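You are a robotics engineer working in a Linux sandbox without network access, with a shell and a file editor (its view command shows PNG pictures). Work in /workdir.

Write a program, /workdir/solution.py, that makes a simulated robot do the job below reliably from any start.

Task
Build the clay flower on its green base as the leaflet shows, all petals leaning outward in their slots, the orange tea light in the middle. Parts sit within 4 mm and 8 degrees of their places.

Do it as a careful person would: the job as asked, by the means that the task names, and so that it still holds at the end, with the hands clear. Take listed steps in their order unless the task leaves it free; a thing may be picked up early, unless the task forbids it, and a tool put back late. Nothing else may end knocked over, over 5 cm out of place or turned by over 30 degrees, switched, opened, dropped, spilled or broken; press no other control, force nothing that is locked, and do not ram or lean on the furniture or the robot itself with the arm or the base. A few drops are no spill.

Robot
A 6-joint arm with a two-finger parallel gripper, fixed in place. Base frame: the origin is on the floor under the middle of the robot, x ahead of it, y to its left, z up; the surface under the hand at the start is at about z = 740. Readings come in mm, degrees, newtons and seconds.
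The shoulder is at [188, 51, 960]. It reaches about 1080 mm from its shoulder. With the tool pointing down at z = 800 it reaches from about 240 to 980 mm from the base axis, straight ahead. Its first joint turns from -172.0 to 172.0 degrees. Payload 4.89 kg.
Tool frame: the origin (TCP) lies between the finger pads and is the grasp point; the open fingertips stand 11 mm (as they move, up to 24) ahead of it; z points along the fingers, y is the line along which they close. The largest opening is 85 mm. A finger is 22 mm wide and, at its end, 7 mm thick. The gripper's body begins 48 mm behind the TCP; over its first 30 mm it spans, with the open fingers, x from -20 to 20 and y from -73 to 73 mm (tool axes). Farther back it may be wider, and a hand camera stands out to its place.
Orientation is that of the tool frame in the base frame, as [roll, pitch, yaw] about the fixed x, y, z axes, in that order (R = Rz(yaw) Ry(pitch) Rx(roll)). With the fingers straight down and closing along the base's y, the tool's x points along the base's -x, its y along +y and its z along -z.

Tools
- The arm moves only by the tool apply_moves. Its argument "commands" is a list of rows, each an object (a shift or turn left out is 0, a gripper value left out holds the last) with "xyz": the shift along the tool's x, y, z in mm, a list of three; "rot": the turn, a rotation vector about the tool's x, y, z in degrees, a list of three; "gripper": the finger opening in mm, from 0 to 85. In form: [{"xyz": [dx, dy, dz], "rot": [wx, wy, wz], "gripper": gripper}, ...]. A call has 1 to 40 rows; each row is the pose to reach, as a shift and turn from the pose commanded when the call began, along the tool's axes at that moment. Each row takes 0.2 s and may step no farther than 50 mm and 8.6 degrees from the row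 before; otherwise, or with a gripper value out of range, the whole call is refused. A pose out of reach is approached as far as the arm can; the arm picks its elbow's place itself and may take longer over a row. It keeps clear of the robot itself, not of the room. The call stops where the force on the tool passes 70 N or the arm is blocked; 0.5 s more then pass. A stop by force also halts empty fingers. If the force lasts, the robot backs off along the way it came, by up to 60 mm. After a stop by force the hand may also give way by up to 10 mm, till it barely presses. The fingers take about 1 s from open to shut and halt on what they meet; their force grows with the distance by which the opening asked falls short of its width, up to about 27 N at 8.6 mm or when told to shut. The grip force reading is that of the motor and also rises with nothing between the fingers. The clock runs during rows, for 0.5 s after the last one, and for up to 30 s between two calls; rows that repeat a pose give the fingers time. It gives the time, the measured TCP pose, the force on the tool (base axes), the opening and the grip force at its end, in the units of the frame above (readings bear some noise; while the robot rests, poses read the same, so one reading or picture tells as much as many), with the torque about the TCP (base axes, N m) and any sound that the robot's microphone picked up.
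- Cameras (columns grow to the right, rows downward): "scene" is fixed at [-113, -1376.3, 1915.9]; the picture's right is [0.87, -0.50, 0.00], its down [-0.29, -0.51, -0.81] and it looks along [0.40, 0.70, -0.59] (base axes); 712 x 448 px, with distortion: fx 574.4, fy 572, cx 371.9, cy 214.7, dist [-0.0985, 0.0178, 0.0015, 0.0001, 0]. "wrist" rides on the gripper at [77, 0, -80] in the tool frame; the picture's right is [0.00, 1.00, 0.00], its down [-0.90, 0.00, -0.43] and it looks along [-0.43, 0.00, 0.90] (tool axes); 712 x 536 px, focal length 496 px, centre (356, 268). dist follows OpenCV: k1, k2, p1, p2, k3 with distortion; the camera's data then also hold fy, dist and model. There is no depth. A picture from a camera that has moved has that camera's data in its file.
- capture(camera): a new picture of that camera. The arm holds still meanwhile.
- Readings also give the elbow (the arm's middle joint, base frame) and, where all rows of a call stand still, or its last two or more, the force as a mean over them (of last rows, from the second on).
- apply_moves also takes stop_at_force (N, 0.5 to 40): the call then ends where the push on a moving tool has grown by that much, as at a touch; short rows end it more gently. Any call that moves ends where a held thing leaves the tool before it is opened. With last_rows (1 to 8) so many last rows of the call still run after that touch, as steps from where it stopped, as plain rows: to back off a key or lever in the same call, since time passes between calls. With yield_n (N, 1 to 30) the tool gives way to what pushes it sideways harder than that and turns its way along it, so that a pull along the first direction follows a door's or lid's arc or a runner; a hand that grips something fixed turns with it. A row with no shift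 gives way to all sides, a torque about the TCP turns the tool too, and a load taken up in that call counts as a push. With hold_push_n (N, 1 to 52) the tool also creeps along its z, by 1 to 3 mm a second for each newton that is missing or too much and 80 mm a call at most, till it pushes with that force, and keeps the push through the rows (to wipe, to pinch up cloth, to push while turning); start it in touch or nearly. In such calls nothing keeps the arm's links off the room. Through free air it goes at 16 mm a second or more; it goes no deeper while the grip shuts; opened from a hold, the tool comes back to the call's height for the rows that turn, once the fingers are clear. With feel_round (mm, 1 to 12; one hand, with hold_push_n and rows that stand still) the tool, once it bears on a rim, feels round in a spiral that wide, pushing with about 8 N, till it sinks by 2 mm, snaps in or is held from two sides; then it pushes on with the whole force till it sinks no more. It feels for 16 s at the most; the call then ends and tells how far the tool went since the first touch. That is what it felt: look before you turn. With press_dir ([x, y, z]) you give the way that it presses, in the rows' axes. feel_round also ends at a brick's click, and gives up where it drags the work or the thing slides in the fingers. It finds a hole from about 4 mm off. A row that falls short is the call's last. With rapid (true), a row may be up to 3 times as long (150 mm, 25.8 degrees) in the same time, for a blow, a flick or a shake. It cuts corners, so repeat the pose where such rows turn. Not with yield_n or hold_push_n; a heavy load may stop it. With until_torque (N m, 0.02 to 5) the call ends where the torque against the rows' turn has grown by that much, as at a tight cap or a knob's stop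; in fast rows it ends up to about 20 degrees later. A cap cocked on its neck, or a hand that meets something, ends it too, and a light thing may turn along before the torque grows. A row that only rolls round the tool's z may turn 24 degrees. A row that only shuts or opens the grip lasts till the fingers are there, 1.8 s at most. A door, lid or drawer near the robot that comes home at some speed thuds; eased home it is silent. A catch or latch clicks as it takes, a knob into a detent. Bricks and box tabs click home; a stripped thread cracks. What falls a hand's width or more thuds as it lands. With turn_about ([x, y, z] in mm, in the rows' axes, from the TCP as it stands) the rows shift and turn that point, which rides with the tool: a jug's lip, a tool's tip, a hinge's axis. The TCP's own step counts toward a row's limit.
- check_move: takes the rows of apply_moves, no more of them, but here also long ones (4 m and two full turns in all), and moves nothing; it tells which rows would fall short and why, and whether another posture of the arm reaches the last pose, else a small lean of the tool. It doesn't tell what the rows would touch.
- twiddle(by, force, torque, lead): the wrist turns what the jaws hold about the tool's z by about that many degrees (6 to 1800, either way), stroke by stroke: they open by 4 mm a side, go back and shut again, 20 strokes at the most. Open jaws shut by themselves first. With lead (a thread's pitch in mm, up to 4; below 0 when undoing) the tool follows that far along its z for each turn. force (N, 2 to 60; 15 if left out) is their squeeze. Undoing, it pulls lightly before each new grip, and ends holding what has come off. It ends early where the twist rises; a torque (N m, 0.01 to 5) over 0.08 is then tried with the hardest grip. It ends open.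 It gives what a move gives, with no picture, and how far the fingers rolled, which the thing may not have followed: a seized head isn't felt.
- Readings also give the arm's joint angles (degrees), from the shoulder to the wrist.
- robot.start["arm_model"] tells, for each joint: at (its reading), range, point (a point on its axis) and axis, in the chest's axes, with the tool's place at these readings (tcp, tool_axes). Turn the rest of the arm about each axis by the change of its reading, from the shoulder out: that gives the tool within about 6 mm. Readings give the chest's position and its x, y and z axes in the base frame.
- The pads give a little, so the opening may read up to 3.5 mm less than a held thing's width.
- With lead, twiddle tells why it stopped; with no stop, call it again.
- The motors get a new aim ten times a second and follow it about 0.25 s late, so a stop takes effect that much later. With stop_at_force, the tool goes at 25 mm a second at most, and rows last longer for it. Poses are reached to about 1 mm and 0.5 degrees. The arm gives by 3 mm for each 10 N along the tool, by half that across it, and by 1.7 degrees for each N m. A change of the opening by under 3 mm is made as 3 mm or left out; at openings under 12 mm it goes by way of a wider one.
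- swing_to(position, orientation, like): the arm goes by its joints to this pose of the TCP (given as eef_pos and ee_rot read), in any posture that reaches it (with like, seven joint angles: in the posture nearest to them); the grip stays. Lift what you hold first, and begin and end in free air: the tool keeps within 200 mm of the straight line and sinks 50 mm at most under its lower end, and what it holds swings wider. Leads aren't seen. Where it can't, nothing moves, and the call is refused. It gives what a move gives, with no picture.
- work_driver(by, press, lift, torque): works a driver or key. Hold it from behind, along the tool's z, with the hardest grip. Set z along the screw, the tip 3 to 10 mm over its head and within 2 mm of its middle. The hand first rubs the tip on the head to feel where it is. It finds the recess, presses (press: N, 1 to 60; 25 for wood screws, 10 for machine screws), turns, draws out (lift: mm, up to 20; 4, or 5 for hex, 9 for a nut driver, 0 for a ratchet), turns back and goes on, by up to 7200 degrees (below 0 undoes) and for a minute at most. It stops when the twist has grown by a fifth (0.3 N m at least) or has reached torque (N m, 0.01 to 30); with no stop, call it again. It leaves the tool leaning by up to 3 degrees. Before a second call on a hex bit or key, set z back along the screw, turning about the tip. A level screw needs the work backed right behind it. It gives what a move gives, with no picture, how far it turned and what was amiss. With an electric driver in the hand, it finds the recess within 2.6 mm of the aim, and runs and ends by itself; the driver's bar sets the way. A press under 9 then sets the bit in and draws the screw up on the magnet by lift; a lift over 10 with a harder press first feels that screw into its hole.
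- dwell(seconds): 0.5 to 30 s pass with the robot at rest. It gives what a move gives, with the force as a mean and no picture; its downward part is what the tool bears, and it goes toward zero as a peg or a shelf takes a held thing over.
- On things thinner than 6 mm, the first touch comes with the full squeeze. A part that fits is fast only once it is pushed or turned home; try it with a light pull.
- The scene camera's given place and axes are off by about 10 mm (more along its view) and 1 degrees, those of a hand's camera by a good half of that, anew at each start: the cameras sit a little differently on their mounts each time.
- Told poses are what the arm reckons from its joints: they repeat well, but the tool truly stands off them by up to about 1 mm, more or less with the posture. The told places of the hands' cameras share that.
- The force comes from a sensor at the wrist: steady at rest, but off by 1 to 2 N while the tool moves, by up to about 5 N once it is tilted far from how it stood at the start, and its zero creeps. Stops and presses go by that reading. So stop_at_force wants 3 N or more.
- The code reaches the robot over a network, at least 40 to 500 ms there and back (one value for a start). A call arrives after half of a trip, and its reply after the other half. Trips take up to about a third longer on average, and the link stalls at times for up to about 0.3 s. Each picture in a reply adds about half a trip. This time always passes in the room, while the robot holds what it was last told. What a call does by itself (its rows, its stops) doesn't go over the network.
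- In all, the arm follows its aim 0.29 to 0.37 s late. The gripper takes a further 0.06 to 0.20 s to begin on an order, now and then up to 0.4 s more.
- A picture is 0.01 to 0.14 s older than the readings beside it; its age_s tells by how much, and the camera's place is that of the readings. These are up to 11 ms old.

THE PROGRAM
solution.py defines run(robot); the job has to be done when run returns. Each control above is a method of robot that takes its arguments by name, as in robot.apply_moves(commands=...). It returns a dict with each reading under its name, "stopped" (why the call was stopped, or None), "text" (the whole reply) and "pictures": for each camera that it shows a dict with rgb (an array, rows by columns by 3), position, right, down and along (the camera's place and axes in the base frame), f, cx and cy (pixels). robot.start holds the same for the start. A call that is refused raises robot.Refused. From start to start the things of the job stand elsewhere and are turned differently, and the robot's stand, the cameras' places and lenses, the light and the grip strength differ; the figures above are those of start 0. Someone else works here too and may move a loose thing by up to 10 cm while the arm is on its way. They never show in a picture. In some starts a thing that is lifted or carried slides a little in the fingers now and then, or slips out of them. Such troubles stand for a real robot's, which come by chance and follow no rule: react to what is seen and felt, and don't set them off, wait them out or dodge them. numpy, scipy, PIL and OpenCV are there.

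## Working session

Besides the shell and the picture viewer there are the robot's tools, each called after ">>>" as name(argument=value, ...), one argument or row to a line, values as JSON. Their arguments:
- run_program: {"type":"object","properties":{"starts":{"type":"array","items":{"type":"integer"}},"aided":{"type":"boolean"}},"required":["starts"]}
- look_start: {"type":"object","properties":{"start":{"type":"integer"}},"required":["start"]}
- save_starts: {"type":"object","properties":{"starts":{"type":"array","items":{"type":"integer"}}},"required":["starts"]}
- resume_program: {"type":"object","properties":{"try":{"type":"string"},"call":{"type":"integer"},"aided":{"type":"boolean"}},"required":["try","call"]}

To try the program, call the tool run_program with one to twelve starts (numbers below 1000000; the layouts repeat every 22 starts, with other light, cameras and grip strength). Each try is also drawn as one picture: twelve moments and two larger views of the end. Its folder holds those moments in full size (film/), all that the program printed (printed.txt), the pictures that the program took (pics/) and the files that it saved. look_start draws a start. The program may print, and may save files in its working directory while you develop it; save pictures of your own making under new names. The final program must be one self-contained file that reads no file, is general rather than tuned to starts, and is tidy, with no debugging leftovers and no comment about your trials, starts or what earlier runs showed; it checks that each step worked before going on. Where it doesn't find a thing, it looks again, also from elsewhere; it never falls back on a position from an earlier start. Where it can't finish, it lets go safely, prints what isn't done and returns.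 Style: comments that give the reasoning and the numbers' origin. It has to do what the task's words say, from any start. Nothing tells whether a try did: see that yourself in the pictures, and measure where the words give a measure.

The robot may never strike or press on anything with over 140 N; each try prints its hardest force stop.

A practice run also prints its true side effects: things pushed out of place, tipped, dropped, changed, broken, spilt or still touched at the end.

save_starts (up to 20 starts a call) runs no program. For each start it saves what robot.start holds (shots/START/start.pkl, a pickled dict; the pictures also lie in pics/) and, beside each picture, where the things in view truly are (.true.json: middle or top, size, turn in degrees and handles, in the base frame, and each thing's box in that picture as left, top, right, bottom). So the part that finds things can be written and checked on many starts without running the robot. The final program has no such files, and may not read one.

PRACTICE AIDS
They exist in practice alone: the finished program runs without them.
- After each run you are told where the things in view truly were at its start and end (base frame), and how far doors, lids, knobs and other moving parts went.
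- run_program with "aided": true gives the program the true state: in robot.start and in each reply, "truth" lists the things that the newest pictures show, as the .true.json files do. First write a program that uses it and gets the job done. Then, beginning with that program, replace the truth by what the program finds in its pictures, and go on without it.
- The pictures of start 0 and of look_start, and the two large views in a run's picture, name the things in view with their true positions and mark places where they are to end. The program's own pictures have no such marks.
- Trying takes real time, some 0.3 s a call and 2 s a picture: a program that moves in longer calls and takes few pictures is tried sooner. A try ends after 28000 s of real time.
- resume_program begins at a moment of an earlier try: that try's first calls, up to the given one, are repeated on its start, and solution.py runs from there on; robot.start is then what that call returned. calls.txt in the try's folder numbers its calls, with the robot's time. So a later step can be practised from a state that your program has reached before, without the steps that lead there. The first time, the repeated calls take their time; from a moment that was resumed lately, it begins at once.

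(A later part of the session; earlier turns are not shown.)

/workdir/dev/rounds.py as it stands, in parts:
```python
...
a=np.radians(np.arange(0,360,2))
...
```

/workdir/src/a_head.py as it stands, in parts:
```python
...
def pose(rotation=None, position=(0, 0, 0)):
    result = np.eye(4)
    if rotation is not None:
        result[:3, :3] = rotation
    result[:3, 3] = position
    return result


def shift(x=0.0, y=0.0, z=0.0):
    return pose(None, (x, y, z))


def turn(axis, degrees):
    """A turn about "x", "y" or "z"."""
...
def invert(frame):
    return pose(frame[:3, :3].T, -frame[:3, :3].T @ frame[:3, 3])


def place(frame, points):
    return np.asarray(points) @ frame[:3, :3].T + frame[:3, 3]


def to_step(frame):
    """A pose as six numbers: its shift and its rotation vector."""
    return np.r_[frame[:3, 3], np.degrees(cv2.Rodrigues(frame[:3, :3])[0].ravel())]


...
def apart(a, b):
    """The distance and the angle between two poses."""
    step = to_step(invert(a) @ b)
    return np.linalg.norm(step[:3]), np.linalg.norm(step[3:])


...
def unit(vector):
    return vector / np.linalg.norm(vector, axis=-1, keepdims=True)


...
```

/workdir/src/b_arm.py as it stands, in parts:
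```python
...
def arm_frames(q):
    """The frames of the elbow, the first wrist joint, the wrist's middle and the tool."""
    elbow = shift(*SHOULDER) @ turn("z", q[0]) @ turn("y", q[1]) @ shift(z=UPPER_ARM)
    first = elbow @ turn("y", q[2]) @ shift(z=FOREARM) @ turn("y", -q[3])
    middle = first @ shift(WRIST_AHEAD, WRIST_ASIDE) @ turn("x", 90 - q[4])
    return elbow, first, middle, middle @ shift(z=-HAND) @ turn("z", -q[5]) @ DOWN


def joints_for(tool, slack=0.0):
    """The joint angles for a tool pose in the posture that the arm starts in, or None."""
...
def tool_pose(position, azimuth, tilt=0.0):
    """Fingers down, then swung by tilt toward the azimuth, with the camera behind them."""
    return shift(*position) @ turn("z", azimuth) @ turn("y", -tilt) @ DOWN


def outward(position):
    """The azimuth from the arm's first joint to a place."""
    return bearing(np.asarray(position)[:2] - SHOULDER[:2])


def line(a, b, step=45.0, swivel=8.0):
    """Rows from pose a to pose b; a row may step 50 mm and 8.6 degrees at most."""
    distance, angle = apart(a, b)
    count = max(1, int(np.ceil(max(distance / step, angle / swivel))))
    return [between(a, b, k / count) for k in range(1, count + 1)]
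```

```bash
cd /workdir && cat dev/e4.py dev/lib0.py dev/fitpetal.py && cat shots/0/pics/*wrist*.true.json | head -150
```

```text
import pickle,time
CAM=pose(np.array([[0,1,0],[-.903,0,-.4297],[-.4297,0,.903]]).T,(77,0,-80))
def view_pose(target,dist,az,el,row=200):
    T=tool_pose((0,0,0),az,el-25.5+np.degrees(np.arctan((268-row)/495.8)))
    ray=(T@CAM)[:3,:3]@unit(np.array([0,(row-268)/495.8,1]))
    T[:3,3]=np.asarray(target)-dist*ray-(T@CAM)[:3,3]
    return T
class A:
    def __init__(s,r): s.r=r; s.last=r.start; s.log=[]; s.f=open('dbg.txt','w')
    def tool(s): return pose(Rotation.from_euler('xyz',s.last['ee_rot'],degrees=True).as_matrix(),s.last['eef_pos'])
    def follow(s,P,**kw):
        for i in range(0,len(P),40):
            T=invert(s.tool()) if i==0 else invert(P[i-1]); c=[]
            for p in P[i:i+40]:
                st=to_step(T@p); c.append(dict(xyz=st[:3].tolist(),rot=st[3:].tolist()))
            s.last=s.r.apply_moves(commands=c,**kw)
            if s.last['stopped'] or 'out of reach' in s.last['text']: print('STOP',s.last['stopped'],[l for l in s.last['text'].split('\n') if 'reach' in l]); return
    def go(s,T,zs=900):
        a=s.tool(); a2=a.copy(); a2[2,3]=max(zs,a[2,3]); b2=T.copy(); b2[2,3]=max(zs,T[2,3])
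        qa,qb=joints_for(a2,5),joints_for(b2,5)
        if qa is None or qb is None or joints_for(T) is None: return False
        P=line(a,a2) if a2[2,3]>a[2,3] else []
        for n in range(1,90):
            Q=[arm_frames(qa+(qb-qa)*k/n)[3] for k in range(n+1)]
            for k,q in enumerate(Q): q[2,3]=a2[2,3]+(b2[2,3]-a2[2,3])*k/n
            if all(np.all(np.array(apart(x,y))<[46,8.1]) for x,y in zip(Q,Q[1:])): break
        P+=Q[1:]+(line(b2,T) if b2[2,3]>T[2,3] else [])+[T]*2
        s.follow(P); e=to_step(invert(T)@s.tool()); return e
    def shot(s,tag):
        r=s.r.capture(camera='wrist'); s.log.append(dict(tag=tag,pic=r['pictures']['wrist'],tool=s.tool(),grip=s.last['gripper_width'],truth=r.get('truth')))
def run(robot):
    a=A(robot); t0=time.time()
    T=robot.start['truth']; base=np.array([t for t in T if 'base' in t['name']][0]['centre']); az=outward(base)
    a.log.append(dict(tag='start',start=robot.start))
    for da,r,el in [(0,460,8),(-32,460,8),(-32,820,25),(0,820,25),(32,820,25),(32,460,8)]:
        tg=np.r_[SHOULDER[:2],TABLE]+heading(az+da)*r
        e=a.go(view_pose(tg,520,az+da,el,row=210)); print('survey',e,file=a.f); a.shot('survey')
    for da,el in [(0,5),(100,12),(0,35),(-100,12)]:
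        e=a.go(view_pose(base,240,az+da,el,row=190)); print('calib',e,file=a.f)
        if e is not False: a.shot('calib')
    odd=[t for t in T if 'clay petal' in t['name'] and 'ring' not in t['name'] and t['tilt'] not in (51,72)][:2]+[[t for t in T if 'small clay' in t['name']][0]]
    for t in odd:
        c=np.array(t['centre']); far=np.hypot(c[0]-60,c[1])
        for da,el in [(25,25 if far>800 else 8),(-30,42)]:
            e=a.go(view_pose(c,230,outward(c)+da,el)); print('odd',e,file=a.f)
            if e is not False: a.shot(('odd',t))
    pickle.dump(a.log,open('log.pkl','wb')); a.f.close(); print(time.time()-t0)
import numpy as np, cv2, pickle, time
from scipy.spatial.transform import Rotation as Rot
CAM_P=np.array([77.,0,-80]); 
_a=np.radians(25.5)
CAM_R=np.array([[0,1,0],[-np.cos(_a),0,-np.sin(_a)],[-np.sin(_a),0,np.cos(_a)]]).T
def unit(v): v=np.asarray(v,float); return v/np.linalg.norm(v)
def Rz(d): return Rot.from_euler('z',d,degrees=True).as_matrix()
def Ry(d): return Rot.from_euler('y',d,degrees=True).as_matrix()
def Rx(d): return Rot.from_euler('x',d,degrees=True).as_matrix()
DOWN=np.diag([-1.,1,-1])
class Arm:
    def __init__(s,robot):
        s.r=robot; s.last=robot.start; s.p,s.R=s.meas(); s.log=[]
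    def meas(s):
        return np.array(s.last['eef_pos'],float),Rot.from_euler('xyz',s.last['ee_rot'],degrees=True).as_matrix()
    def rows(s,p,R,step=45,ang=8,grip=None,p0=None,R0=None):
        p0=s.p if p0 is None else p0; R0=s.R if R0 is None else R0
        rv=Rot.from_matrix(R0.T@R).as_rotvec(degrees=True)
        n=max(1,int(np.ceil(max(np.linalg.norm(p-p0)/step,np.linalg.norm(rv)/ang))))
        return [(p0+(p-p0)*k/n,R0@Rot.from_rotvec(rv*k/n,degrees=True).as_matrix()) for k in range(1,n+1)]
    def send(s,poses,grip=None,**kw):
        for i in range(0,len(poses),40):
            c=[]
            for p,R in poses[i:i+40]:
                d={'xyz':(s.R.T@(p-s.p)).tolist(),'rot':Rot.from_matrix(s.R.T@R).as_rotvec(degrees=True).tolist()}
                if grip is not None: d['gripper']=float(grip)
                c.append(d)
            s.last=s.r.apply_moves(commands=c,**kw)
            s.p,s.R=p,R
            mp,mR=s.meas()
            if s.last['stopped'] or np.linalg.norm(mp-p)>5:
                print('STOP',s.last['text']); s.p,s.R=mp,mR; return False
        return True
    def go(s,p,R=None,grip=None,step=45,ang=8,**kw):
        return s.send(s.rows(np.array(p,float),s.R if R is None else R,step,ang),grip,**kw)
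    def shot(s,tag='',cam='wrist'):
        r=s.r.capture(camera=cam); pic=r['pictures'][cam]
        s.log.append(dict(tag=tag,pic=pic,pos=s.last['eef_pos'],rot=s.last['ee_rot'],cmd=(s.p,s.R),truth=r.get('truth'),grip=s.last['gripper_width']))
        return pic
    def save(s): pickle.dump(s.log,open('log.pkl','wb'))
def look_pose(target,dist,az,el_from_vertical,px=(356,200),roll=0):
    # camera looks along azimuth az, tilted from straight down; target appears at pixel px
    R=Rz(az)@Ry(-(el_from_vertical-25.5))@DOWN
    R=R@Rot.from_rotvec(CAM_R[:,2]*np.radians(roll)).as_matrix()
    ray=unit([(px[0]-356)/495.8,(px[1]-268)/495.8,1])
    cp=np.array(target,float)-dist*(R@CAM_R@ray)
    return cp-R@CAM_P,R
def ik(p,R):
    W=np.asarray(p,float)-242*R[:,2]-[60,0,960]
    r=np.hypot(W[0],W[1])
    if r<150: return None
    q1=np.degrees(np.arctan2(W[1],W[0])-np.arcsin(134/r))
    M=Rz(-q1)@R@DOWN
    ph,be,ga=Rot.from_matrix(M).as_euler('YXZ',degrees=True)
    x=np.sqrt(r*r-134**2)-100*np.cos(np.radians(ph)); z=W[2]+100*np.sin(np.radians(ph))
    c=(x*x+z*z-425**2-392.2**2)/(2*425*392.2)
    if abs(c)>1: return None
    q4=np.degrees(np.arccos(c))
    q2=np.degrees(np.arctan2(x,z)-np.arctan2(392.2*np.sin(np.radians(q4)),425+392.2*c))
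    return np.array([q1,q2,q4,q2+q4-ph,90-be,-ga]),z+960
def tool_R(az,tilt):
    return Rz(az)@Ry(-tilt)@DOWN
def az_tilt(R):
    # yaw of the closing axis and pitch about it
    az=np.degrees(np.arctan2(-R[0,1],R[1,1])); M=Rz(-az)@R@DOWN
    return az,np.degrees(np.arctan2(-M[0,2],M[0,0]))
def goto_via(a,p,R,zs=950,grip=None):
    # up, across (yaw by joint-friendly way), down
    az0,t0=az_tilt(a.R); az1,t1=az_tilt(R)
    q0=ik(a.p,a.R)[0]; q1=ik(p,R)[0]
    want=(q1[0]-q1[5])-(q0[0]-q0[5]); d=(az1-az0-want+180)%360-180+want
    pa=a.p.copy(); pa[2]=max(zs,pa[2]); pb=np.array(p,float); pb[2]=max(zs,pb[2])
    poses=a.rows(pa,a.R)
    n=int(max(np.linalg.norm(pb-pa)/40,np.hypot(d,t1-t0)/8))+1
    poses+=[(pa+(pb-pa)*k/n,tool_R(az0+d*k/n,t0+(t1-t0)*k/n)) for k in range(1,n+1)]
    poses+=a.rows(np.array(p,float),R,p0=pb,R0=R,step=35)
    return a.send(poses,grip)
import pickle,cv2,numpy as np,sys
from scipy.spatial.transform import Rotation as Rot
from scipy.optimize import least_squares
from scipy.interpolate import CubicSpline, PchipInterpolator
from scipy.ndimage import map_coordinates
S=np.array([0,.08,.17,.28,.4,.52,.64,.75,.84,.91,.96,1.])
def loft(rings):
    rings=np.asarray(rings); n,m=rings.shape[:2]
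    V=np.vstack([rings.reshape(-1,3),rings[0].mean(0),rings[-1].mean(0)])
    F=[]
    for i in range(n-1):
        for j in range(m):
            a,b=i*m+j,i*m+(j+1)%m; F+=[(a,b,b+m),(a,b+m,a+m)]
    for j in range(m): F+=[(n*m,(j+1)%m,j),(n*m+1,(n-1)*m+j,(n-1)*m+(j+1)%m)]
    return V,np.array(F)
ACROSS=np.array([-1,-.975,-.88,-.6,-.3,0,.3,.6,.88,.975,1]); 
def blade_rings(T):
    # T rows: y,z,halfwidth,cup,thick,edge thick
    t=np.gradient(T[:,:2],axis=0) if T.shape[1]<7 else np.c_[np.sin(T[:,6]),np.cos(T[:,6])]
    t/=np.linalg.norm(t,axis=1)[:,None]; out=[]
    for (y,z,w,cup,th,te),(ty,tz) in zip(T[:,:6],t):
        r=min(te/2,w*.4)
        v=np.r_[np.array([-1,-.7,-.35,0,.35,.7,1])*(w-r)]
        x=np.r_[-w,-w+.3*r,v,w-.3*r,w]; h=np.r_[0,.7*te,te+(th-te)*(1-(v/(w-r))**2),.7*te,0]/2
        mid=-cup*(x/w)**2
        X=np.r_[x,x[-2:0:-1]]; O=np.r_[mid-h,(mid+h)[-2:0:-1]]
        out.append(np.c_[X,y+O*tz,z-O*ty])
    return np.array(out)
def table(p):
    y0,z0,Ln,a0,a1,a2,a3=p[5:12]; w=p[12:24]; cupk=p[24:28]; th=p[28:31]; te=p[31:34]
    s=np.linspace(0,1,101); ang=np.radians(CubicSpline([0,.33,.67,1],[a0,a1,a2,a3])(s))
    y=y0+np.r_[0,np.cumsum(np.sin((ang[1:]+ang[:-1])/2))]*Ln/100; z=z0+np.r_[0,np.cumsum(np.cos((ang[1:]+ang[:-1])/2))]*Ln/100
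    cup=CubicSpline([0,.33,.67,1],cupk)(S)*w**2/100
    return np.c_[np.interp(S,s,y),np.interp(S,s,z),w,cup,CubicSpline([0,.5,1],th)(S),CubicSpline([0,.5,1],te)(S),np.interp(S,s,ang)]
def verts(p):
    a,b,h,c,c2=p[:5]
    rect=lambda a,b,z:[(-a,-b,z),(a,-b,z),(a,b,z),(-a,b,z)]
    r1=np.array([rect(a-c,b-c,0),rect(a,b,c),rect(a,b,h-c2),rect(a-c2,b-c2,h)])
    r2=blade_rings(table(p))
    return np.vstack([r1.reshape(-1,3),r1[0].mean(0),r1[-1].mean(0),r2.reshape(-1,3),r2[0].mean(0),r2[-1].mean(0)]),r1,r2
def mesh(p):
    V,r1,r2=verts(p); F=np.vstack([loft(r1)[1],loft(r2)[1]+18])
    d={}
    for k,f in enumerate(F):
        for i in range(3): d.setdefault(tuple(sorted((f[i],f[(i+1)%3]))),[]).append(k)
    return V,F,np.array([k+tuple(v) for k,v in d.items()])
def proj(X,cam):
    C,R=cam; q=(X-C)@R; return q[:,:2]/q[:,2:]*495.8+[356,268]
def sil(uv,F,E,step=3):
    a=uv[F[:,1]]-uv[F[:,0]]; b=uv[F[:,2]]-uv[F[:,0]]; fr=a[:,0]*b[:,1]-a[:,1]*b[:,0]>0
    m=np.zeros((536*2,712*2),np.uint8); P=np.round((uv*2+.5)*16).astype(np.int32)
    for f in F[fr]: cv2.fillConvexPoly(m,P[f],1,8,4)
    e=E[fr[E[:,2]]!=fr[E[:,3]]]; ln=np.linalg.norm(uv[e[:,1]]-uv[e[:,0]],axis=1); k=np.maximum(1,np.round(ln/step)).astype(int)
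    I=np.repeat(e[:,0],k); J=np.repeat(e[:,1],k); t=np.concatenate([(np.arange(n)+.5)/n for n in k]); wt=np.repeat(ln/k/step,k)
    p=uv[I]*(1-t[:,None])+uv[J]*t[:,None]; d=uv[J]-uv[I]; n=np.c_[d[:,1],-d[:,0]]/np.linalg.norm(d,axis=1)[:,None]
    at=lambda q:map_coordinates(m,(q*2+.5).T[::-1],order=0)
    o,i=at(p+n*1.0),at(p-n*1.0); n[o>0]*=-1; keep=o!=i
    return I[keep],J[keep],t[keep],p[keep],n[keep],wt[keep]
def feat(rgb,kind):
    f=rgb.astype(np.float32); t=np.median(f[:350].reshape(-1,3)[::7],axis=0); f=f/t
    return ((f[...,0]+f[...,2])/2-f[...,1])/(f.mean(2)+.06) if kind=='large' else (f[...,2]-f[...,0]+.04)/(f.mean(2)+.1)+.22*np.log(f.mean(2)+.25)
def measure(Fi,p,n,rng):
    s=np.arange(-rng-1,rng+1.01,.5); tg=np.c_[-n[:,1],n[:,0]]
    prof=sum(map_coordinates(Fi,(p[:,None]+n[:,None]*s[None,:,None]+tg[:,None]*o).transpose(2,0,1)[::-1],order=1,mode='nearest') for o in(-1,0,1))/3
    g=(prof[:,:-2]-prof[:,2:]); g=(g[:,:-2]+2*g[:,1:-1]+g[:,2:])/4; s=s[2:-2]
    k=np.clip(np.argmax(g*np.exp(-.5*(s/rng)**2),1),1,len(s)-2); r=np.arange(len(p)); 
    for _ in range(2): k=np.clip(k+(g[r,k+1]>g[r,k])-1*(g[r,k-1]>g[r,k]),1,len(s)-2)
    a,b,c=g[r,k-1],g[r,k],g[r,k+1]
    return s[k]+.5*np.clip(.5*(a-c)/np.minimum(a-2*b+c,-1e-9),-1,1),b
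if __name__=='__main__':
    kind=sys.argv[1]
    L=pickle.load(open('tmp/s0.pkl','rb'))
    if kind=='large':
        c,yaw,tilt,size=(477,87,743),141,51,(52,47,53)
        p0=np.r_[8,4,16.5,1.5,.5, 0,15,60,25,42,57,70, 8,9,14,22,26,26,26,25.4,22.3,18,13,5.7, .35,.35,.35,.35, 5,4,3,4,3,2.5]
    else:
        c,yaw,tilt,size=(402,-276,744),64,72,(36,26,61)
        p0=np.r_[8,4,16.5,1.5,.5, 0,15,51,8,20,32,44, 7.5,7.5,10,14,17.3,18,18,18,16.6,13.6,9.8,4, .7,.7,.7,.7, 5,4,3,4,3,2.5]
    views=[]
    for l in L:
        u=proj(np.array([c],float),l['cam'])[0]
        if np.hypot(*(u-[356,215]))<45 and np.linalg.norm(l['cam'][0]-c)<220: views.append(l); l['F']=feat(l['pic']['rgb'],kind)
    print(len(views))
    R0=Rot.from_euler('ZX',[yaw,-tilt],degrees=True).as_matrix(); t0=np.array(c)-R0@[0,size[1]/2-3.5,size[2]/2]
    x=np.r_[p0,t0,yaw,-tilt,0,np.zeros(2*len(views))]; x0=x.copy(); n=len(p0)
    sig=np.r_[.3,.2,1.5,.5,.3, 1,.7,4,8,8,8,8, [3]*12,[.4]*4,[1]*6,3,3,3,3,3,3,[.5]*(2*len(views))]
    import os
    if len(sys.argv)>2: x[n:n+6]=pickle.load(open(f'tmp/fit_{kind}.pkl','rb'))[n:n+6]
    def world(x): return verts(x[:n])[0]@Rot.from_euler('ZXY',x[n+3:n+6],degrees=True).as_matrix().T+x[n:n+3]
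    _,F,E=mesh(p0); x[n+2]+=740-world(x)[:18,2].min()
    for rng in [10,8,6,5,4,3,2.5,2,2,2]:
        X=world(x); M=[]
        for k,l in enumerate(views):
            I,J,t,p,nn,wt=sil(proj(X,l['cam'])+x[n+6+2*k:n+8+2*k],F,E); d,st=measure(l['F'],p,nn,rng)
            M.append((I,J,t[:,None],p+nn*d[:,None],nn,np.sqrt(wt)*np.clip(st/np.median(st)*1.5,0,1)))
        def res(x):
            X=world(x); r=[]
            for k,(l,(I,J,t,q,nn,w)) in enumerate(zip(views,M)):
                uv=proj(X,l['cam'])+x[n+6+2*k:n+8+2*k]; r.append(((uv[I]*(1-t)+uv[J]*t-q)*nn).sum(1)*w)
            return np.r_[np.concatenate(r),(x-x0)/sig*1.5,np.repeat([X[:18,2].min()-740,X[18:,2].min()-740],20)]
        r=least_squares(res,x,loss='cauchy',f_scale=max(.5,rng/4),max_nfev=8); x=r.x
        print(rng,np.median(np.abs(r.fun)).round(3),np.percentile(np.abs(r.fun),90).round(2))
    np.set_printoptions(suppress=True,linewidth=150)
    print(x[:n+6].round(2)); print(table(x[:n]).round(2)); V=verts(x[:n])[0]; print('size',np.ptp(V,axis=0),'lowest tab, blade',world(x)[:18,2].min(),world(x)[18:,2].min(),world(x)[:,2].max())
    pickle.dump(x[:n+6],open(f'tmp/fit_{kind}.pkl','wb'))
    ims=[]; X=world(x)
    for k,l in enumerate(views):
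        im=cv2.resize(cv2.convertScaleAbs(l['pic']['rgb'][:,:,::-1].copy(),alpha=1.3)[95:335,226:486],None,fx=1.5,fy=1.5,interpolation=cv2.INTER_CUBIC)
        p=sil(proj(X,l['cam'])+x[n+6+2*k:n+8+2*k],F,E,5)[3]
        for u in p: cv2.circle(im,tuple(np.round((u-[226,95]+.5)*1.5-.5).astype(int)),0,(255,255,0) if kind=='large' else (255,0,0),-1)
        ims.append(im)
    while len(ims)%4: ims.append(ims[0]*0)
    cv2.imwrite(f'tmp/{kind}.png',np.vstack([np.hstack(ims[i:i+4]) for i in range(0,12,4)]))
{"time_s": 0.0, "things": [{"name": "clay flower base", "centre": [678.0, -95.0, 756.0], "size": [161.0, 158.0, 33.0], "yaw": 122.0, "tilt": 0, "foot_top_z": [740.0, 773.0], "box": [483, 398, 633, 514]}, {"name": "clay petal ring", "centre": [322.0, 12.0, 755.0], "size": [91.0, 91.0, 31.0], "yaw": 112.0, "tilt": 0, "foot_top_z": [740.0, 771.0], "box": [704, 113, 712, 166]}, {"name": "clay candle seat", "centre": [506.0, -411.0, 751.0], "size": [47.0, 47.0, 22.0], "yaw": 147.0, "tilt": 0, "foot_top_z": [740.0, 762.0], "box": [231, 303, 283, 350]}, {"name": "orange tea light", "centre": [486.0, -71.0, 747.0], "size": [38.0, 38.0, 15.0], "yaw": -178.0, "tilt": 0, "foot_top_z": [740.0, 755.0], "box": [594, 283, 643, 325]}, {"name": "large clay petal", "centre": [521.0, 373.0, 743.0], "size": [52.0, 47.0, 53.0], "yaw": -50.0, "tilt": 51, "foot_top_z": [708.0, 778.0]}, {"name": "large clay petal", "centre": [627.0, 70.0, 754.0], "size": [52.0, 47.0, 53.0], "yaw": -15.0, "tilt": 36, "foot_top_z": [718.0, 790.0], "box": [687, 405, 712, 448]}, {"name": "large clay petal", "centre": [804.0, 331.0, 743.0], "size": [52.0, 47.0, 53.0], "yaw": 99.0, "tilt": 51, "foot_top_z": [708.0, 778.0]}, {"name": "large clay petal", "centre": [477.0, 87.0, 743.0], "size": [52.0, 47.0, 53.0], "yaw": 141.0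, "tilt": 51, "foot_top_z": [708.0, 778.0]}, {"name": "large clay petal", "centre": [768.0, 67.0, 743.0], "size": [52.0, 47.0, 53.0], "yaw": -175.0, "tilt": 51, "foot_top_z": [708.0, 778.0], "box": [673, 498, 707, 524]}, {"name": "small clay petal", "centre": [860.0, -334.0, 744.0], "size": [36.0, 26.0, 61.0], "yaw": -116.0, "tilt": 72, "foot_top_z": [722.0, 766.0]}, {"name": "small clay petal", "centre": [778.0, -299.0, 744.0], "size": [36.0, 26.0, 61.0], "yaw": -151.0, "tilt": 72, "foot_top_z": [722.0, 766.0], "box": [344, 497, 398, 531]}, {"name": "small clay petal", "centre": [560.0, -259.0, 744.0], "size": [36.0, 26.0, 61.0], "yaw": -68.0, "tilt": 72, "foot_top_z": [722.0, 766.0], "box": [397, 338, 439, 392]}, {"name": "small clay petal", "centre": [658.0, -600.0, 744.0], "size": [36.0, 26.0, 61.0], "yaw": -163.0, "tilt": 72, "foot_top_z": [722.0, 766.0]}, {"name": "small clay petal", "centre": [402.0, -276.0, 744.0], "size": [36.0, 26.0, 61.0], "yaw": 64.0, "tilt": 72, "foot_top_z": [722.0, 766.0], "box": [380, 181, 436, 252]}]}
```

View /workdir/start0/pics/000_scene.png

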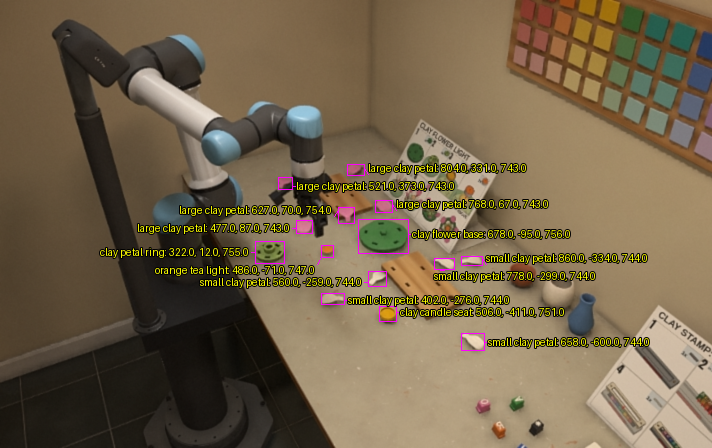

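```bash
cd /workdir && cat dev/rounds.py && ls runs/007_start0 runs/007_start0/pics | head -40 && python -c "
import pickle,numpy as np,cv2
L=pickle.load(open('runs/007_start0/log.pkl','rb'))
ims=[l['pic']['rgb'][:,:,::-1] for l in L[1:] if l['tag']=='survey']
cv2.imwrite('tmp/a.png',np.vstack([np.hstack(ims[:3]),np.hstack(ims[3:])]))
print(L[0]['start']['truth'][0]); print(L[0]['start'].keys())
"
```

```text
import pickle,cv2,numpy as np,sys
sys.path.insert(0,'dev')
from fitpetal import proj
from scipy.ndimage import map_coordinates, maximum_filter
L=pickle.load(open('tmp/s4.pkl','rb'))
# vote for circles (r,z) about the axis, using the near half and far half separately
def grad(l):
    g=cv2.GaussianBlur(np.sqrt(l['pic']['rgb'].astype(np.float32)),(0,0),.6)
    return np.sqrt((cv2.Sobel(g,-1,1,0)**2+cv2.Sobel(g,-1,0,1)**2).sum(2))
out=[]
for name,c,rmax,zmax in [('ring',(156,538),48,34),('seat',(450,261),26,25),('light',(324,477),22,22)]:
    V=[l for l in L if l['tag'][0]==name]; G=[grad(l) for l in V]
    def score(c,r,z,half=0):
        s=0
        for l,g in zip(V,G):
            a0=np.arctan2(*(l['cam'][0][:2]-c)[::-1]); a=a0+np.radians(np.arange(-80,81,8) if half==1 else np.arange(100,261,8) if half==2 else np.arange(0,360,6))
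            X=np.stack(np.broadcast_arrays(c[0]+r[...,None]*np.cos(a),c[1]+r[...,None]*np.sin(a),740+z[...,None]+0*a),-1)
            uv=proj(X.reshape(-1,3),l['cam']); s=s+np.sqrt(map_coordinates(g,uv.T[::-1],order=1)).reshape(X.shape[:-1]).mean(-1)
        return s/len(V)
    r,z=np.meshgrid(np.arange(5,rmax,.5),np.arange(0,zmax,.5))
    c=max([(score(np.add(c,(dx,dy)),r[::1,-14:],z[::1,-14:]).max(),tuple(np.add(c,(dx,dy)))) for dx in np.arange(-1,1.1,.33) for dy in np.arange(-1,1.1,.33)])[1]
    r,z=np.meshgrid(np.arange(5,rmax,.15),np.arange(-1,zmax,.15)); print(name,np.round(c,2))
    for half in (1,2):
        S=score(np.array(c),r,z,half); pk=(S==maximum_filter(S,7)); o=np.argsort(-S[pk])[:8]
        print(half,[(float(round(a,1)),float(round(b,1)),float(round(s,2))) for a,b,s in zip(r[pk][o],z[pk][o],S[pk][o])])
V=[l for l in L if l['tag'][0]=='base']; G=[grad(l) for l in V]
from scipy.optimize import minimize
def curve_score(X,V,G):
    return np.mean([np.sqrt(map_coordinates(g,proj(X,l['cam']).T[::-1],order=1)).mean() for l,g in zip(V,G)])
def rot(P,a): a=np.radians(a); return P@np.array([[np.cos(a),np.sin(a),0],[-np.sin(a),np.cos(a),0],[0,0,1]])
def slots(x,y,yaw,r,a,b,z):
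    t=np.linspace(-.85,.85,9); P=np.r_[np.c_[t*a,r+b+0*t],np.c_[t*a,r-b+0*t],np.c_[a+0*t,r+t*b],np.c_[-a+0*t,r+t*b]]; P=np.c_[P,np.full(len(P),740+z)]
    return np.vstack([rot(P,yaw+72*k) for k in range(5)])+[x,y,0]
def best(f,x0,st):
    return minimize(f,x0,method='Nelder-Mead',options=dict(initial_simplex=np.vstack([x0,x0+np.diag(st)]),maxfev=3000,xatol=.01,fatol=1e-5))
r=best(lambda p:-curve_score(slots(*p),V,G),np.array([356.1,610.8,-45,60,9.9,5.9,21]),[.3]*7); pb=r.x; print('base slots',r.x.round(2),r.fun)
r=best(lambda p:-curve_score(slots(*pb[:4],*p),V,G),np.array([8.4,4.4,19.5]),[.2]*3); print('base inner',r.x.round(2),r.fun)
a=np.radians(np.arange(0,360,2))
def outl(p):
    rr=p[0]+p[1]*np.cos(5*a)+p[2]*np.cos(10*a); return rot(np.c_[-rr*np.sin(a),rr*np.cos(a),740+p[3]+0*a],pb[2])+[pb[0],pb[1],0]
for x0 in [(78.7,2.5,0,20),(77.8,2.5,0,21)]:
    r=best(lambda p:-curve_score(outl(p),V,G),np.array(x0),[.3]*4); print('outline',r.x.round(2),r.fun)
def peg(p):
    c=np.array([rot(np.array([0,p[0],740+p[1]]),pb[2]+72*k) for k in range(6)]); return np.vstack([np.linspace(c[k],c[k+1],9)[1:-1] for k in range(5)])+[pb[0],pb[1],0]
for x0 in [(11.5,31.5),(10,33)]:
    r=best(lambda p:-curve_score(peg(p),V,G),np.array(x0),[.3]*2); print('peg',r.x.round(2),r.fun)
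V=[l for l in L if l['tag'][0]=='ring']; G=[grad(l) for l in V]
r=best(lambda p:-curve_score(slots(*p),V,G),np.array([155.4,537.5,154+36,35,9.9,5.9,15]),[.3]*7); pb=r.x; print('ring slots',r.x.round(2),r.fun)
r=best(lambda p:-curve_score(slots(*pb[:4],*p),V,G),np.array([8.4,4.4,13.5]),[.2]*3); print('ring inner',r.x.round(2),r.fun)
runs/007_start0:
calls.txt
dbg.txt
film
film.png
log.pkl
pics
printed.txt
solution.py

runs/007_start0/pics:
000_scene.json
000_scene.png
000_wrist.json
000_wrist.png
002_wrist.json
002_wrist.png
005_wrist.json
005_wrist.png
007_wrist.json
007_wrist.png
010_wrist.json
010_wrist.png
012_wrist.json
012_wrist.png
015_wrist.json
015_wrist.png
017_wrist.json
017_wrist.png
020_wrist.json
020_wrist.png
022_wrist.json
022_wrist.png
025_wrist.json
025_wrist.png
028_wrist.json
028_wrist.png
030_wrist.json
030_wrist.png
033_wrist.json
{'name': 'clay flower base', 'centre': [678.0, -95.0, 756.0], 'size': [161.0, 158.0, 33.0], 'yaw': 122.0, 'tilt': 0, 'foot_top_z': [740.0, 773.0]}
dict_keys(['stopped', 'text', 't', 'eef_pos', 'ee_rot', 'force', 'ft_torque', 'gripper_width', 'grip_force', 'joint angles', 'elbow', 'chest position', 'chest axes', 'truth', 'pictures', 'arm_model'])
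```

View /workdir/tmp/a.png

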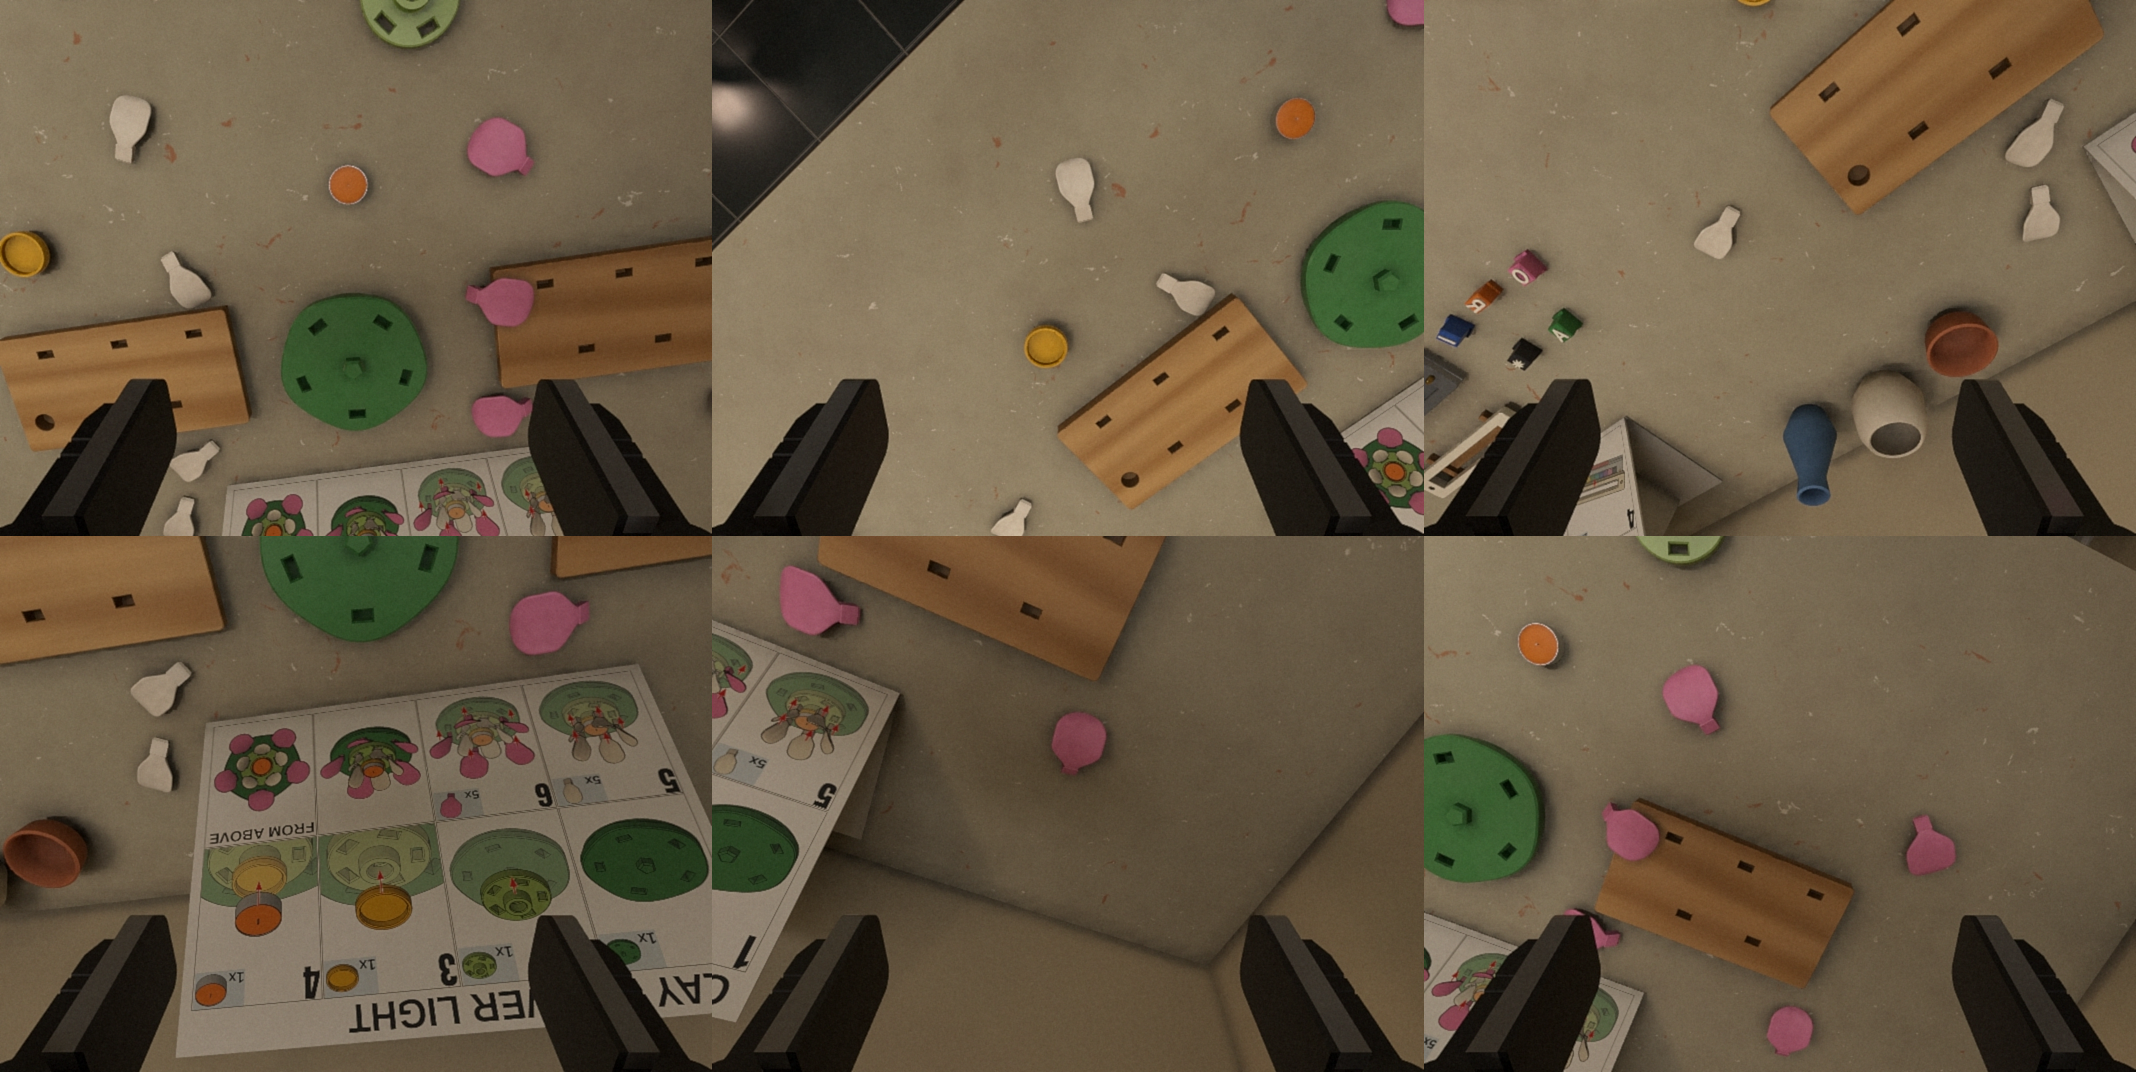

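```bash
cd /workdir && cat > dev/e5.py <<'EOF'
import pickle,time,sys
sys.path.insert(0,'/workdir/dev')
CAM=pose(np.array([[0,1,0],[-.903,0,-.4297],[-.4297,0,.903]]).T,(77,0,-80))
def view_pose(target,dist,az,el,row=200):
    T=tool_pose((0,0,0),az,el-25.5+np.degrees(np.arctan((268-row)/495.8)))
    ray=(T@CAM)[:3,:3]@unit(np.array([0,(row-268)/495.8,1]))
    T[:3,3]=np.asarray(target)-dist*ray-(T@CAM)[:3,3]
    return T
def tipz(o):
    return 24-57*(1-np.sqrt(1-((o/2-6.2)/57)**2))
class A:
    def __init__(s,r): s.r=r; s.last=r.start; s.log=[]; s.f=open('dbg.txt','w'); s.cmd=s.tool()
    def p(s,*a): print(*a,file=s.f,flush=True)
    def tool(s): return pose(Rotation.from_euler('xyz',s.last['ee_rot'],degrees=True).as_matrix(),s.last['eef_pos'])
    def follow(s,P,grip=None,tag='',**kw):
        for i in range(0,len(P),40):
            T=invert(s.cmd); c=[]
            for p in P[i:i+40]:
                st=to_step(T@p); c.append(dict(xyz=st[:3].tolist(),rot=st[3:].tolist()))
                if grip is not None: c[-1]['gripper']=float(grip)
            s.last=s.r.apply_moves(commands=c,**kw); s.cmd=p
            e=to_step(invert(s.cmd)@s.tool())
            s.p(tag,'t',s.last['t'],'pos',s.last['eef_pos'],'err',e.round(2),'F',s.last['force'],'w',s.last['gripper_width'],'gf',s.last['grip_force'],'q7',s.last['joint angles'][-1],s.last['stopped'])
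            if s.last['stopped'] or 'out of reach' in s.last['text'] or 'sound' in s.last['text']:
                s.p('   TEXT',s.last['text'][:400].replace('\n',' | '))
            if s.last['stopped'] or 'out of reach' in s.last['text']: s.cmd=s.tool(); return False
        return True
    def go(s,T,zs=900,grip=None):
        a=s.cmd; a2=a.copy(); a2[2,3]=max(zs,a[2,3]); b2=T.copy(); b2[2,3]=max(zs,T[2,3])
        qa,qb=joints_for(a2,5),joints_for(b2,5)
        if qa is None or qb is None or joints_for(T) is None: s.p('unreachable'); return False
        P=line(a,a2) if a2[2,3]>a[2,3] else []
        for n in range(1,90):
            Q=[arm_frames(qa+(qb-qa)*k/n)[3] for k in range(n+1)]
            for k,q in enumerate(Q): q[2,3]=a2[2,3]+(b2[2,3]-a2[2,3])*k/n
            if all(np.all(np.array(apart(x,y))<[46,8.1]) for x,y in zip(Q,Q[1:])): break
        P+=Q[1:]+(line(b2,T) if b2[2,3]>T[2,3] else [])+[T]*2
        return s.follow(P,grip,'go')
    def to(s,T,step=10,**kw): return s.follow(line(s.cmd,T,step),**kw)
    def grip(s,w): s.follow([s.cmd]*1,w,'grip'); s.follow([s.cmd]*3,w,'grip')
    def shot(s,tag):
        r=s.r.capture(camera='wrist'); s.log.append(dict(tag=tag,pic=r['pictures']['wrist'],tool=s.tool(),grip=s.last['gripper_width'],truth=r.get('truth')))
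        s.p('SHOT',tag,[(t['name'],t['centre'],t['yaw'],t['tilt']) for t in r['truth'] if np.linalg.norm(np.array(t['centre'])-s.tool()[:3,3])<(110 if 'end' in tag else 55)])
def petal_pose(t):
    R=(turn('z',t['yaw'])@turn('x',-t['tilt']))[:3,:3]; sz=t['size']
    return pose(R,np.array(t['centre'])-R@[0,sz[1]/2-4,sz[2]/2])
def run(robot):
    a=A(robot); T=robot.start['truth']; get=lambda n:[t for t in T if n in t['name']]
    b=get('base')[0]; B=shift(*b['centre'][:2],740)@turn('z',b['yaw'])@shift(y=-1.5); az=outward(B[:3,3])
    a.p('base',B[:3,3])
    def transfer(tag,G,P,w,hover=25):
        a.go(shift(z=50)@G,grip=w)
        a.follow([a.cmd]*2,tag='settle'); a.follow([a.cmd]*2,tag='settle')
        a.to(G,tag='down'); a.shot(tag+' open'); a.grip(0); a.shot(tag+' shut')
        a.to(shift(z=40)@G,tag='lift'); a.shot(tag+' lifted')
        a.go(shift(z=hover+25)@P); a.to(shift(z=hover)@P,tag='hover'); a.shot(tag+' hover')
        a.to(shift(z=-3)@P,step=2,stop_at_force=8,tag='insert'); a.p('   above goal',(a.tool()[2,3]-P[2,3]).round(2)); a.shot(tag+' in')
        a.follow([a.cmd]*3,tag='rest')
        a.grip(a.last['gripper_width']+12); a.to(shift(z=70)@a.cmd,step=20,tag='retreat'); a.shot(tag+' end')
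    t=get('ring')[0]; X=shift(*t['centre'][:2],740)@turn('z',t['yaw'])
    G=tool_pose(X[:3,3]+[0,0,17+tipz(35)],outward(X[:3,3]))
    P=min([B@shift(z=21)@turn('z',72*k)@invert(X)@G for k in range(5)],key=lambda P:apart(P,tool_pose(P[:3,3],az))[1])
    transfer('ring',G,P,55)
    t=get('seat')[0]; X=shift(*t['centre'][:2],740)
    G=tool_pose(X[:3,3]+[0,0,11+tipz(47)],outward(X[:3,3]))
    transfer('seat',G,tool_pose(B[:3,3]+[0,0,21+31-11+11+tipz(47)],az),65)
    t=get('light')[0]; X=shift(*t['centre'][:2],740)
    G=tool_pose(X[:3,3]+[0,0,7+tipz(38)],outward(X[:3,3]))
    transfer('light',G,tool_pose(B[:3,3]+[0,0,21+31+5+7+tipz(38)],az),58)
    for kind,gp,th,w,slots in [('small',(0,5,44),50,36,[B@shift(z=21)@turn('z',36+72*k)@shift(y=34) for k in range(5)]),('large',(0,19,42),42,52,[B@turn('z',72*k)@shift(y=59,z=4) for k in range(5)])]:
        for t in get(kind):
            X=petal_pose(t); g=place(X,gp); tipdir=t['yaw']+90
            G=tool_pose(g,tipdir,-th)
            # lowest pad corner 1.5 mm over the table; the grip point lies over it
            corner=place(G,[[11,0,tipz(w)],[-11,0,tipz(w)]]); corner=corner[np.argmin(corner[:,2])]
            G=shift(g[0]-corner[0],g[1]-corner[1],741.5-corner[2])@G
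            if joints_for(G) is None or t['tilt'] not in (51,72) or np.linalg.norm(g[:2]-B[:2,3])<210 or g[0]>700: a.p('skip',t); continue
            for i,S in enumerate(slots):
                P=S@invert(X)@G
                if joints_for(P) is not None: break
            slots.pop(i); a.p('PETAL',t,'g',g.round(1))
            transfer(kind,G,P,w+20)
    a.go(view_pose(B[:3,3],300,az,10)); a.shot('end')
    pickle.dump(a.log,open('log.pkl','wb')); a.f.close()
EOF
cat src/a_head.py src/b_arm.py dev/e5.py > solution.py
```

```text
(no output)
```

>>> run_program(
  starts=[0],
  aided=true,
)

```text
start 0: the program ran to its end; ended at 128 s after 81 calls; force stops 0; side effects: none; picture: runs/008_start0/film.png
truly, at the start (base frame, mm): clay flower base middle [678.0, -95.0, 756.0], turned 122.0 degrees; clay petal ring middle [322.0, 12.0, 755.0], turned 112.0 degrees; clay candle seat middle [506.0, -411.0, 751.0], turned 147.0 degrees; orange tea light middle [486.0, -71.0, 747.0], turned -178.0 degrees; large clay petal middle [521.0, 373.0, 743.0], turned -50.0 degrees; large clay petal middle [627.0, 70.0, 754.0], turned -15.0 degrees; large clay petal middle [804.0, 331.0, 743.0], turned 99.0 degrees; large clay petal middle [477.0, 87.0, 743.0], turned 141.0 degrees; large clay petal middle [768.0, 67.0, 743.0], turned -175.0 degrees; small clay petal middle [860.0, -334.0, 744.0], turned -116.0 degrees; small clay petal middle [778.0, -299.0, 744.0], turned -151.0 degrees; small clay petal middle [560.0, -259.0, 744.0], turned -68.0 degrees; small clay petal middle [658.0, -600.0, 744.0], turned -163.0 degrees; small clay petal middle [402.0, -276.0, 744.0], turned 64.0 degrees
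truly, at the end (base frame, mm): clay flower base middle [678.0, -95.0, 756.0], turned 122.0 degrees; clay petal ring middle [322.0, 12.0, 755.0], turned 112.0 degrees; clay candle seat middle [679.0, -96.0, 784.0], turned -179.0 degrees; orange tea light middle [679.0, -96.0, 796.0], turned -177.0 degrees; large clay petal middle [611.0, -137.0, 772.0], turned 122.0 degrees; large clay petal middle [627.0, 70.0, 754.0], turned -15.0 degrees; large clay petal middle [804.0, 331.0, 743.0], turned 99.0 degrees; large clay petal middle [477.0, 87.0, 743.0], turned 141.0 degrees; large clay petal middle [768.0, 67.0, 743.0], turned -175.0 degrees; small clay petal middle [860.0, -334.0, 744.0], turned -116.0 degrees; small clay petal middle [778.0, -299.0, 744.0], turned -151.0 degrees; small clay petal middle [560.0, -259.0, 744.0], turned -68.0 degrees; small clay petal middle [658.0, -600.0, 744.0], turned -163.0 degrees; small clay petal middle [402.0, -276.0, 744.0], turned 64.0 degrees; flower leaflet middle [917.0, -59.0, 873.0], turned -90.0 degrees; small petal drying board middle [663.0, -348.0, 750.0], turned -90.0 degrees
```

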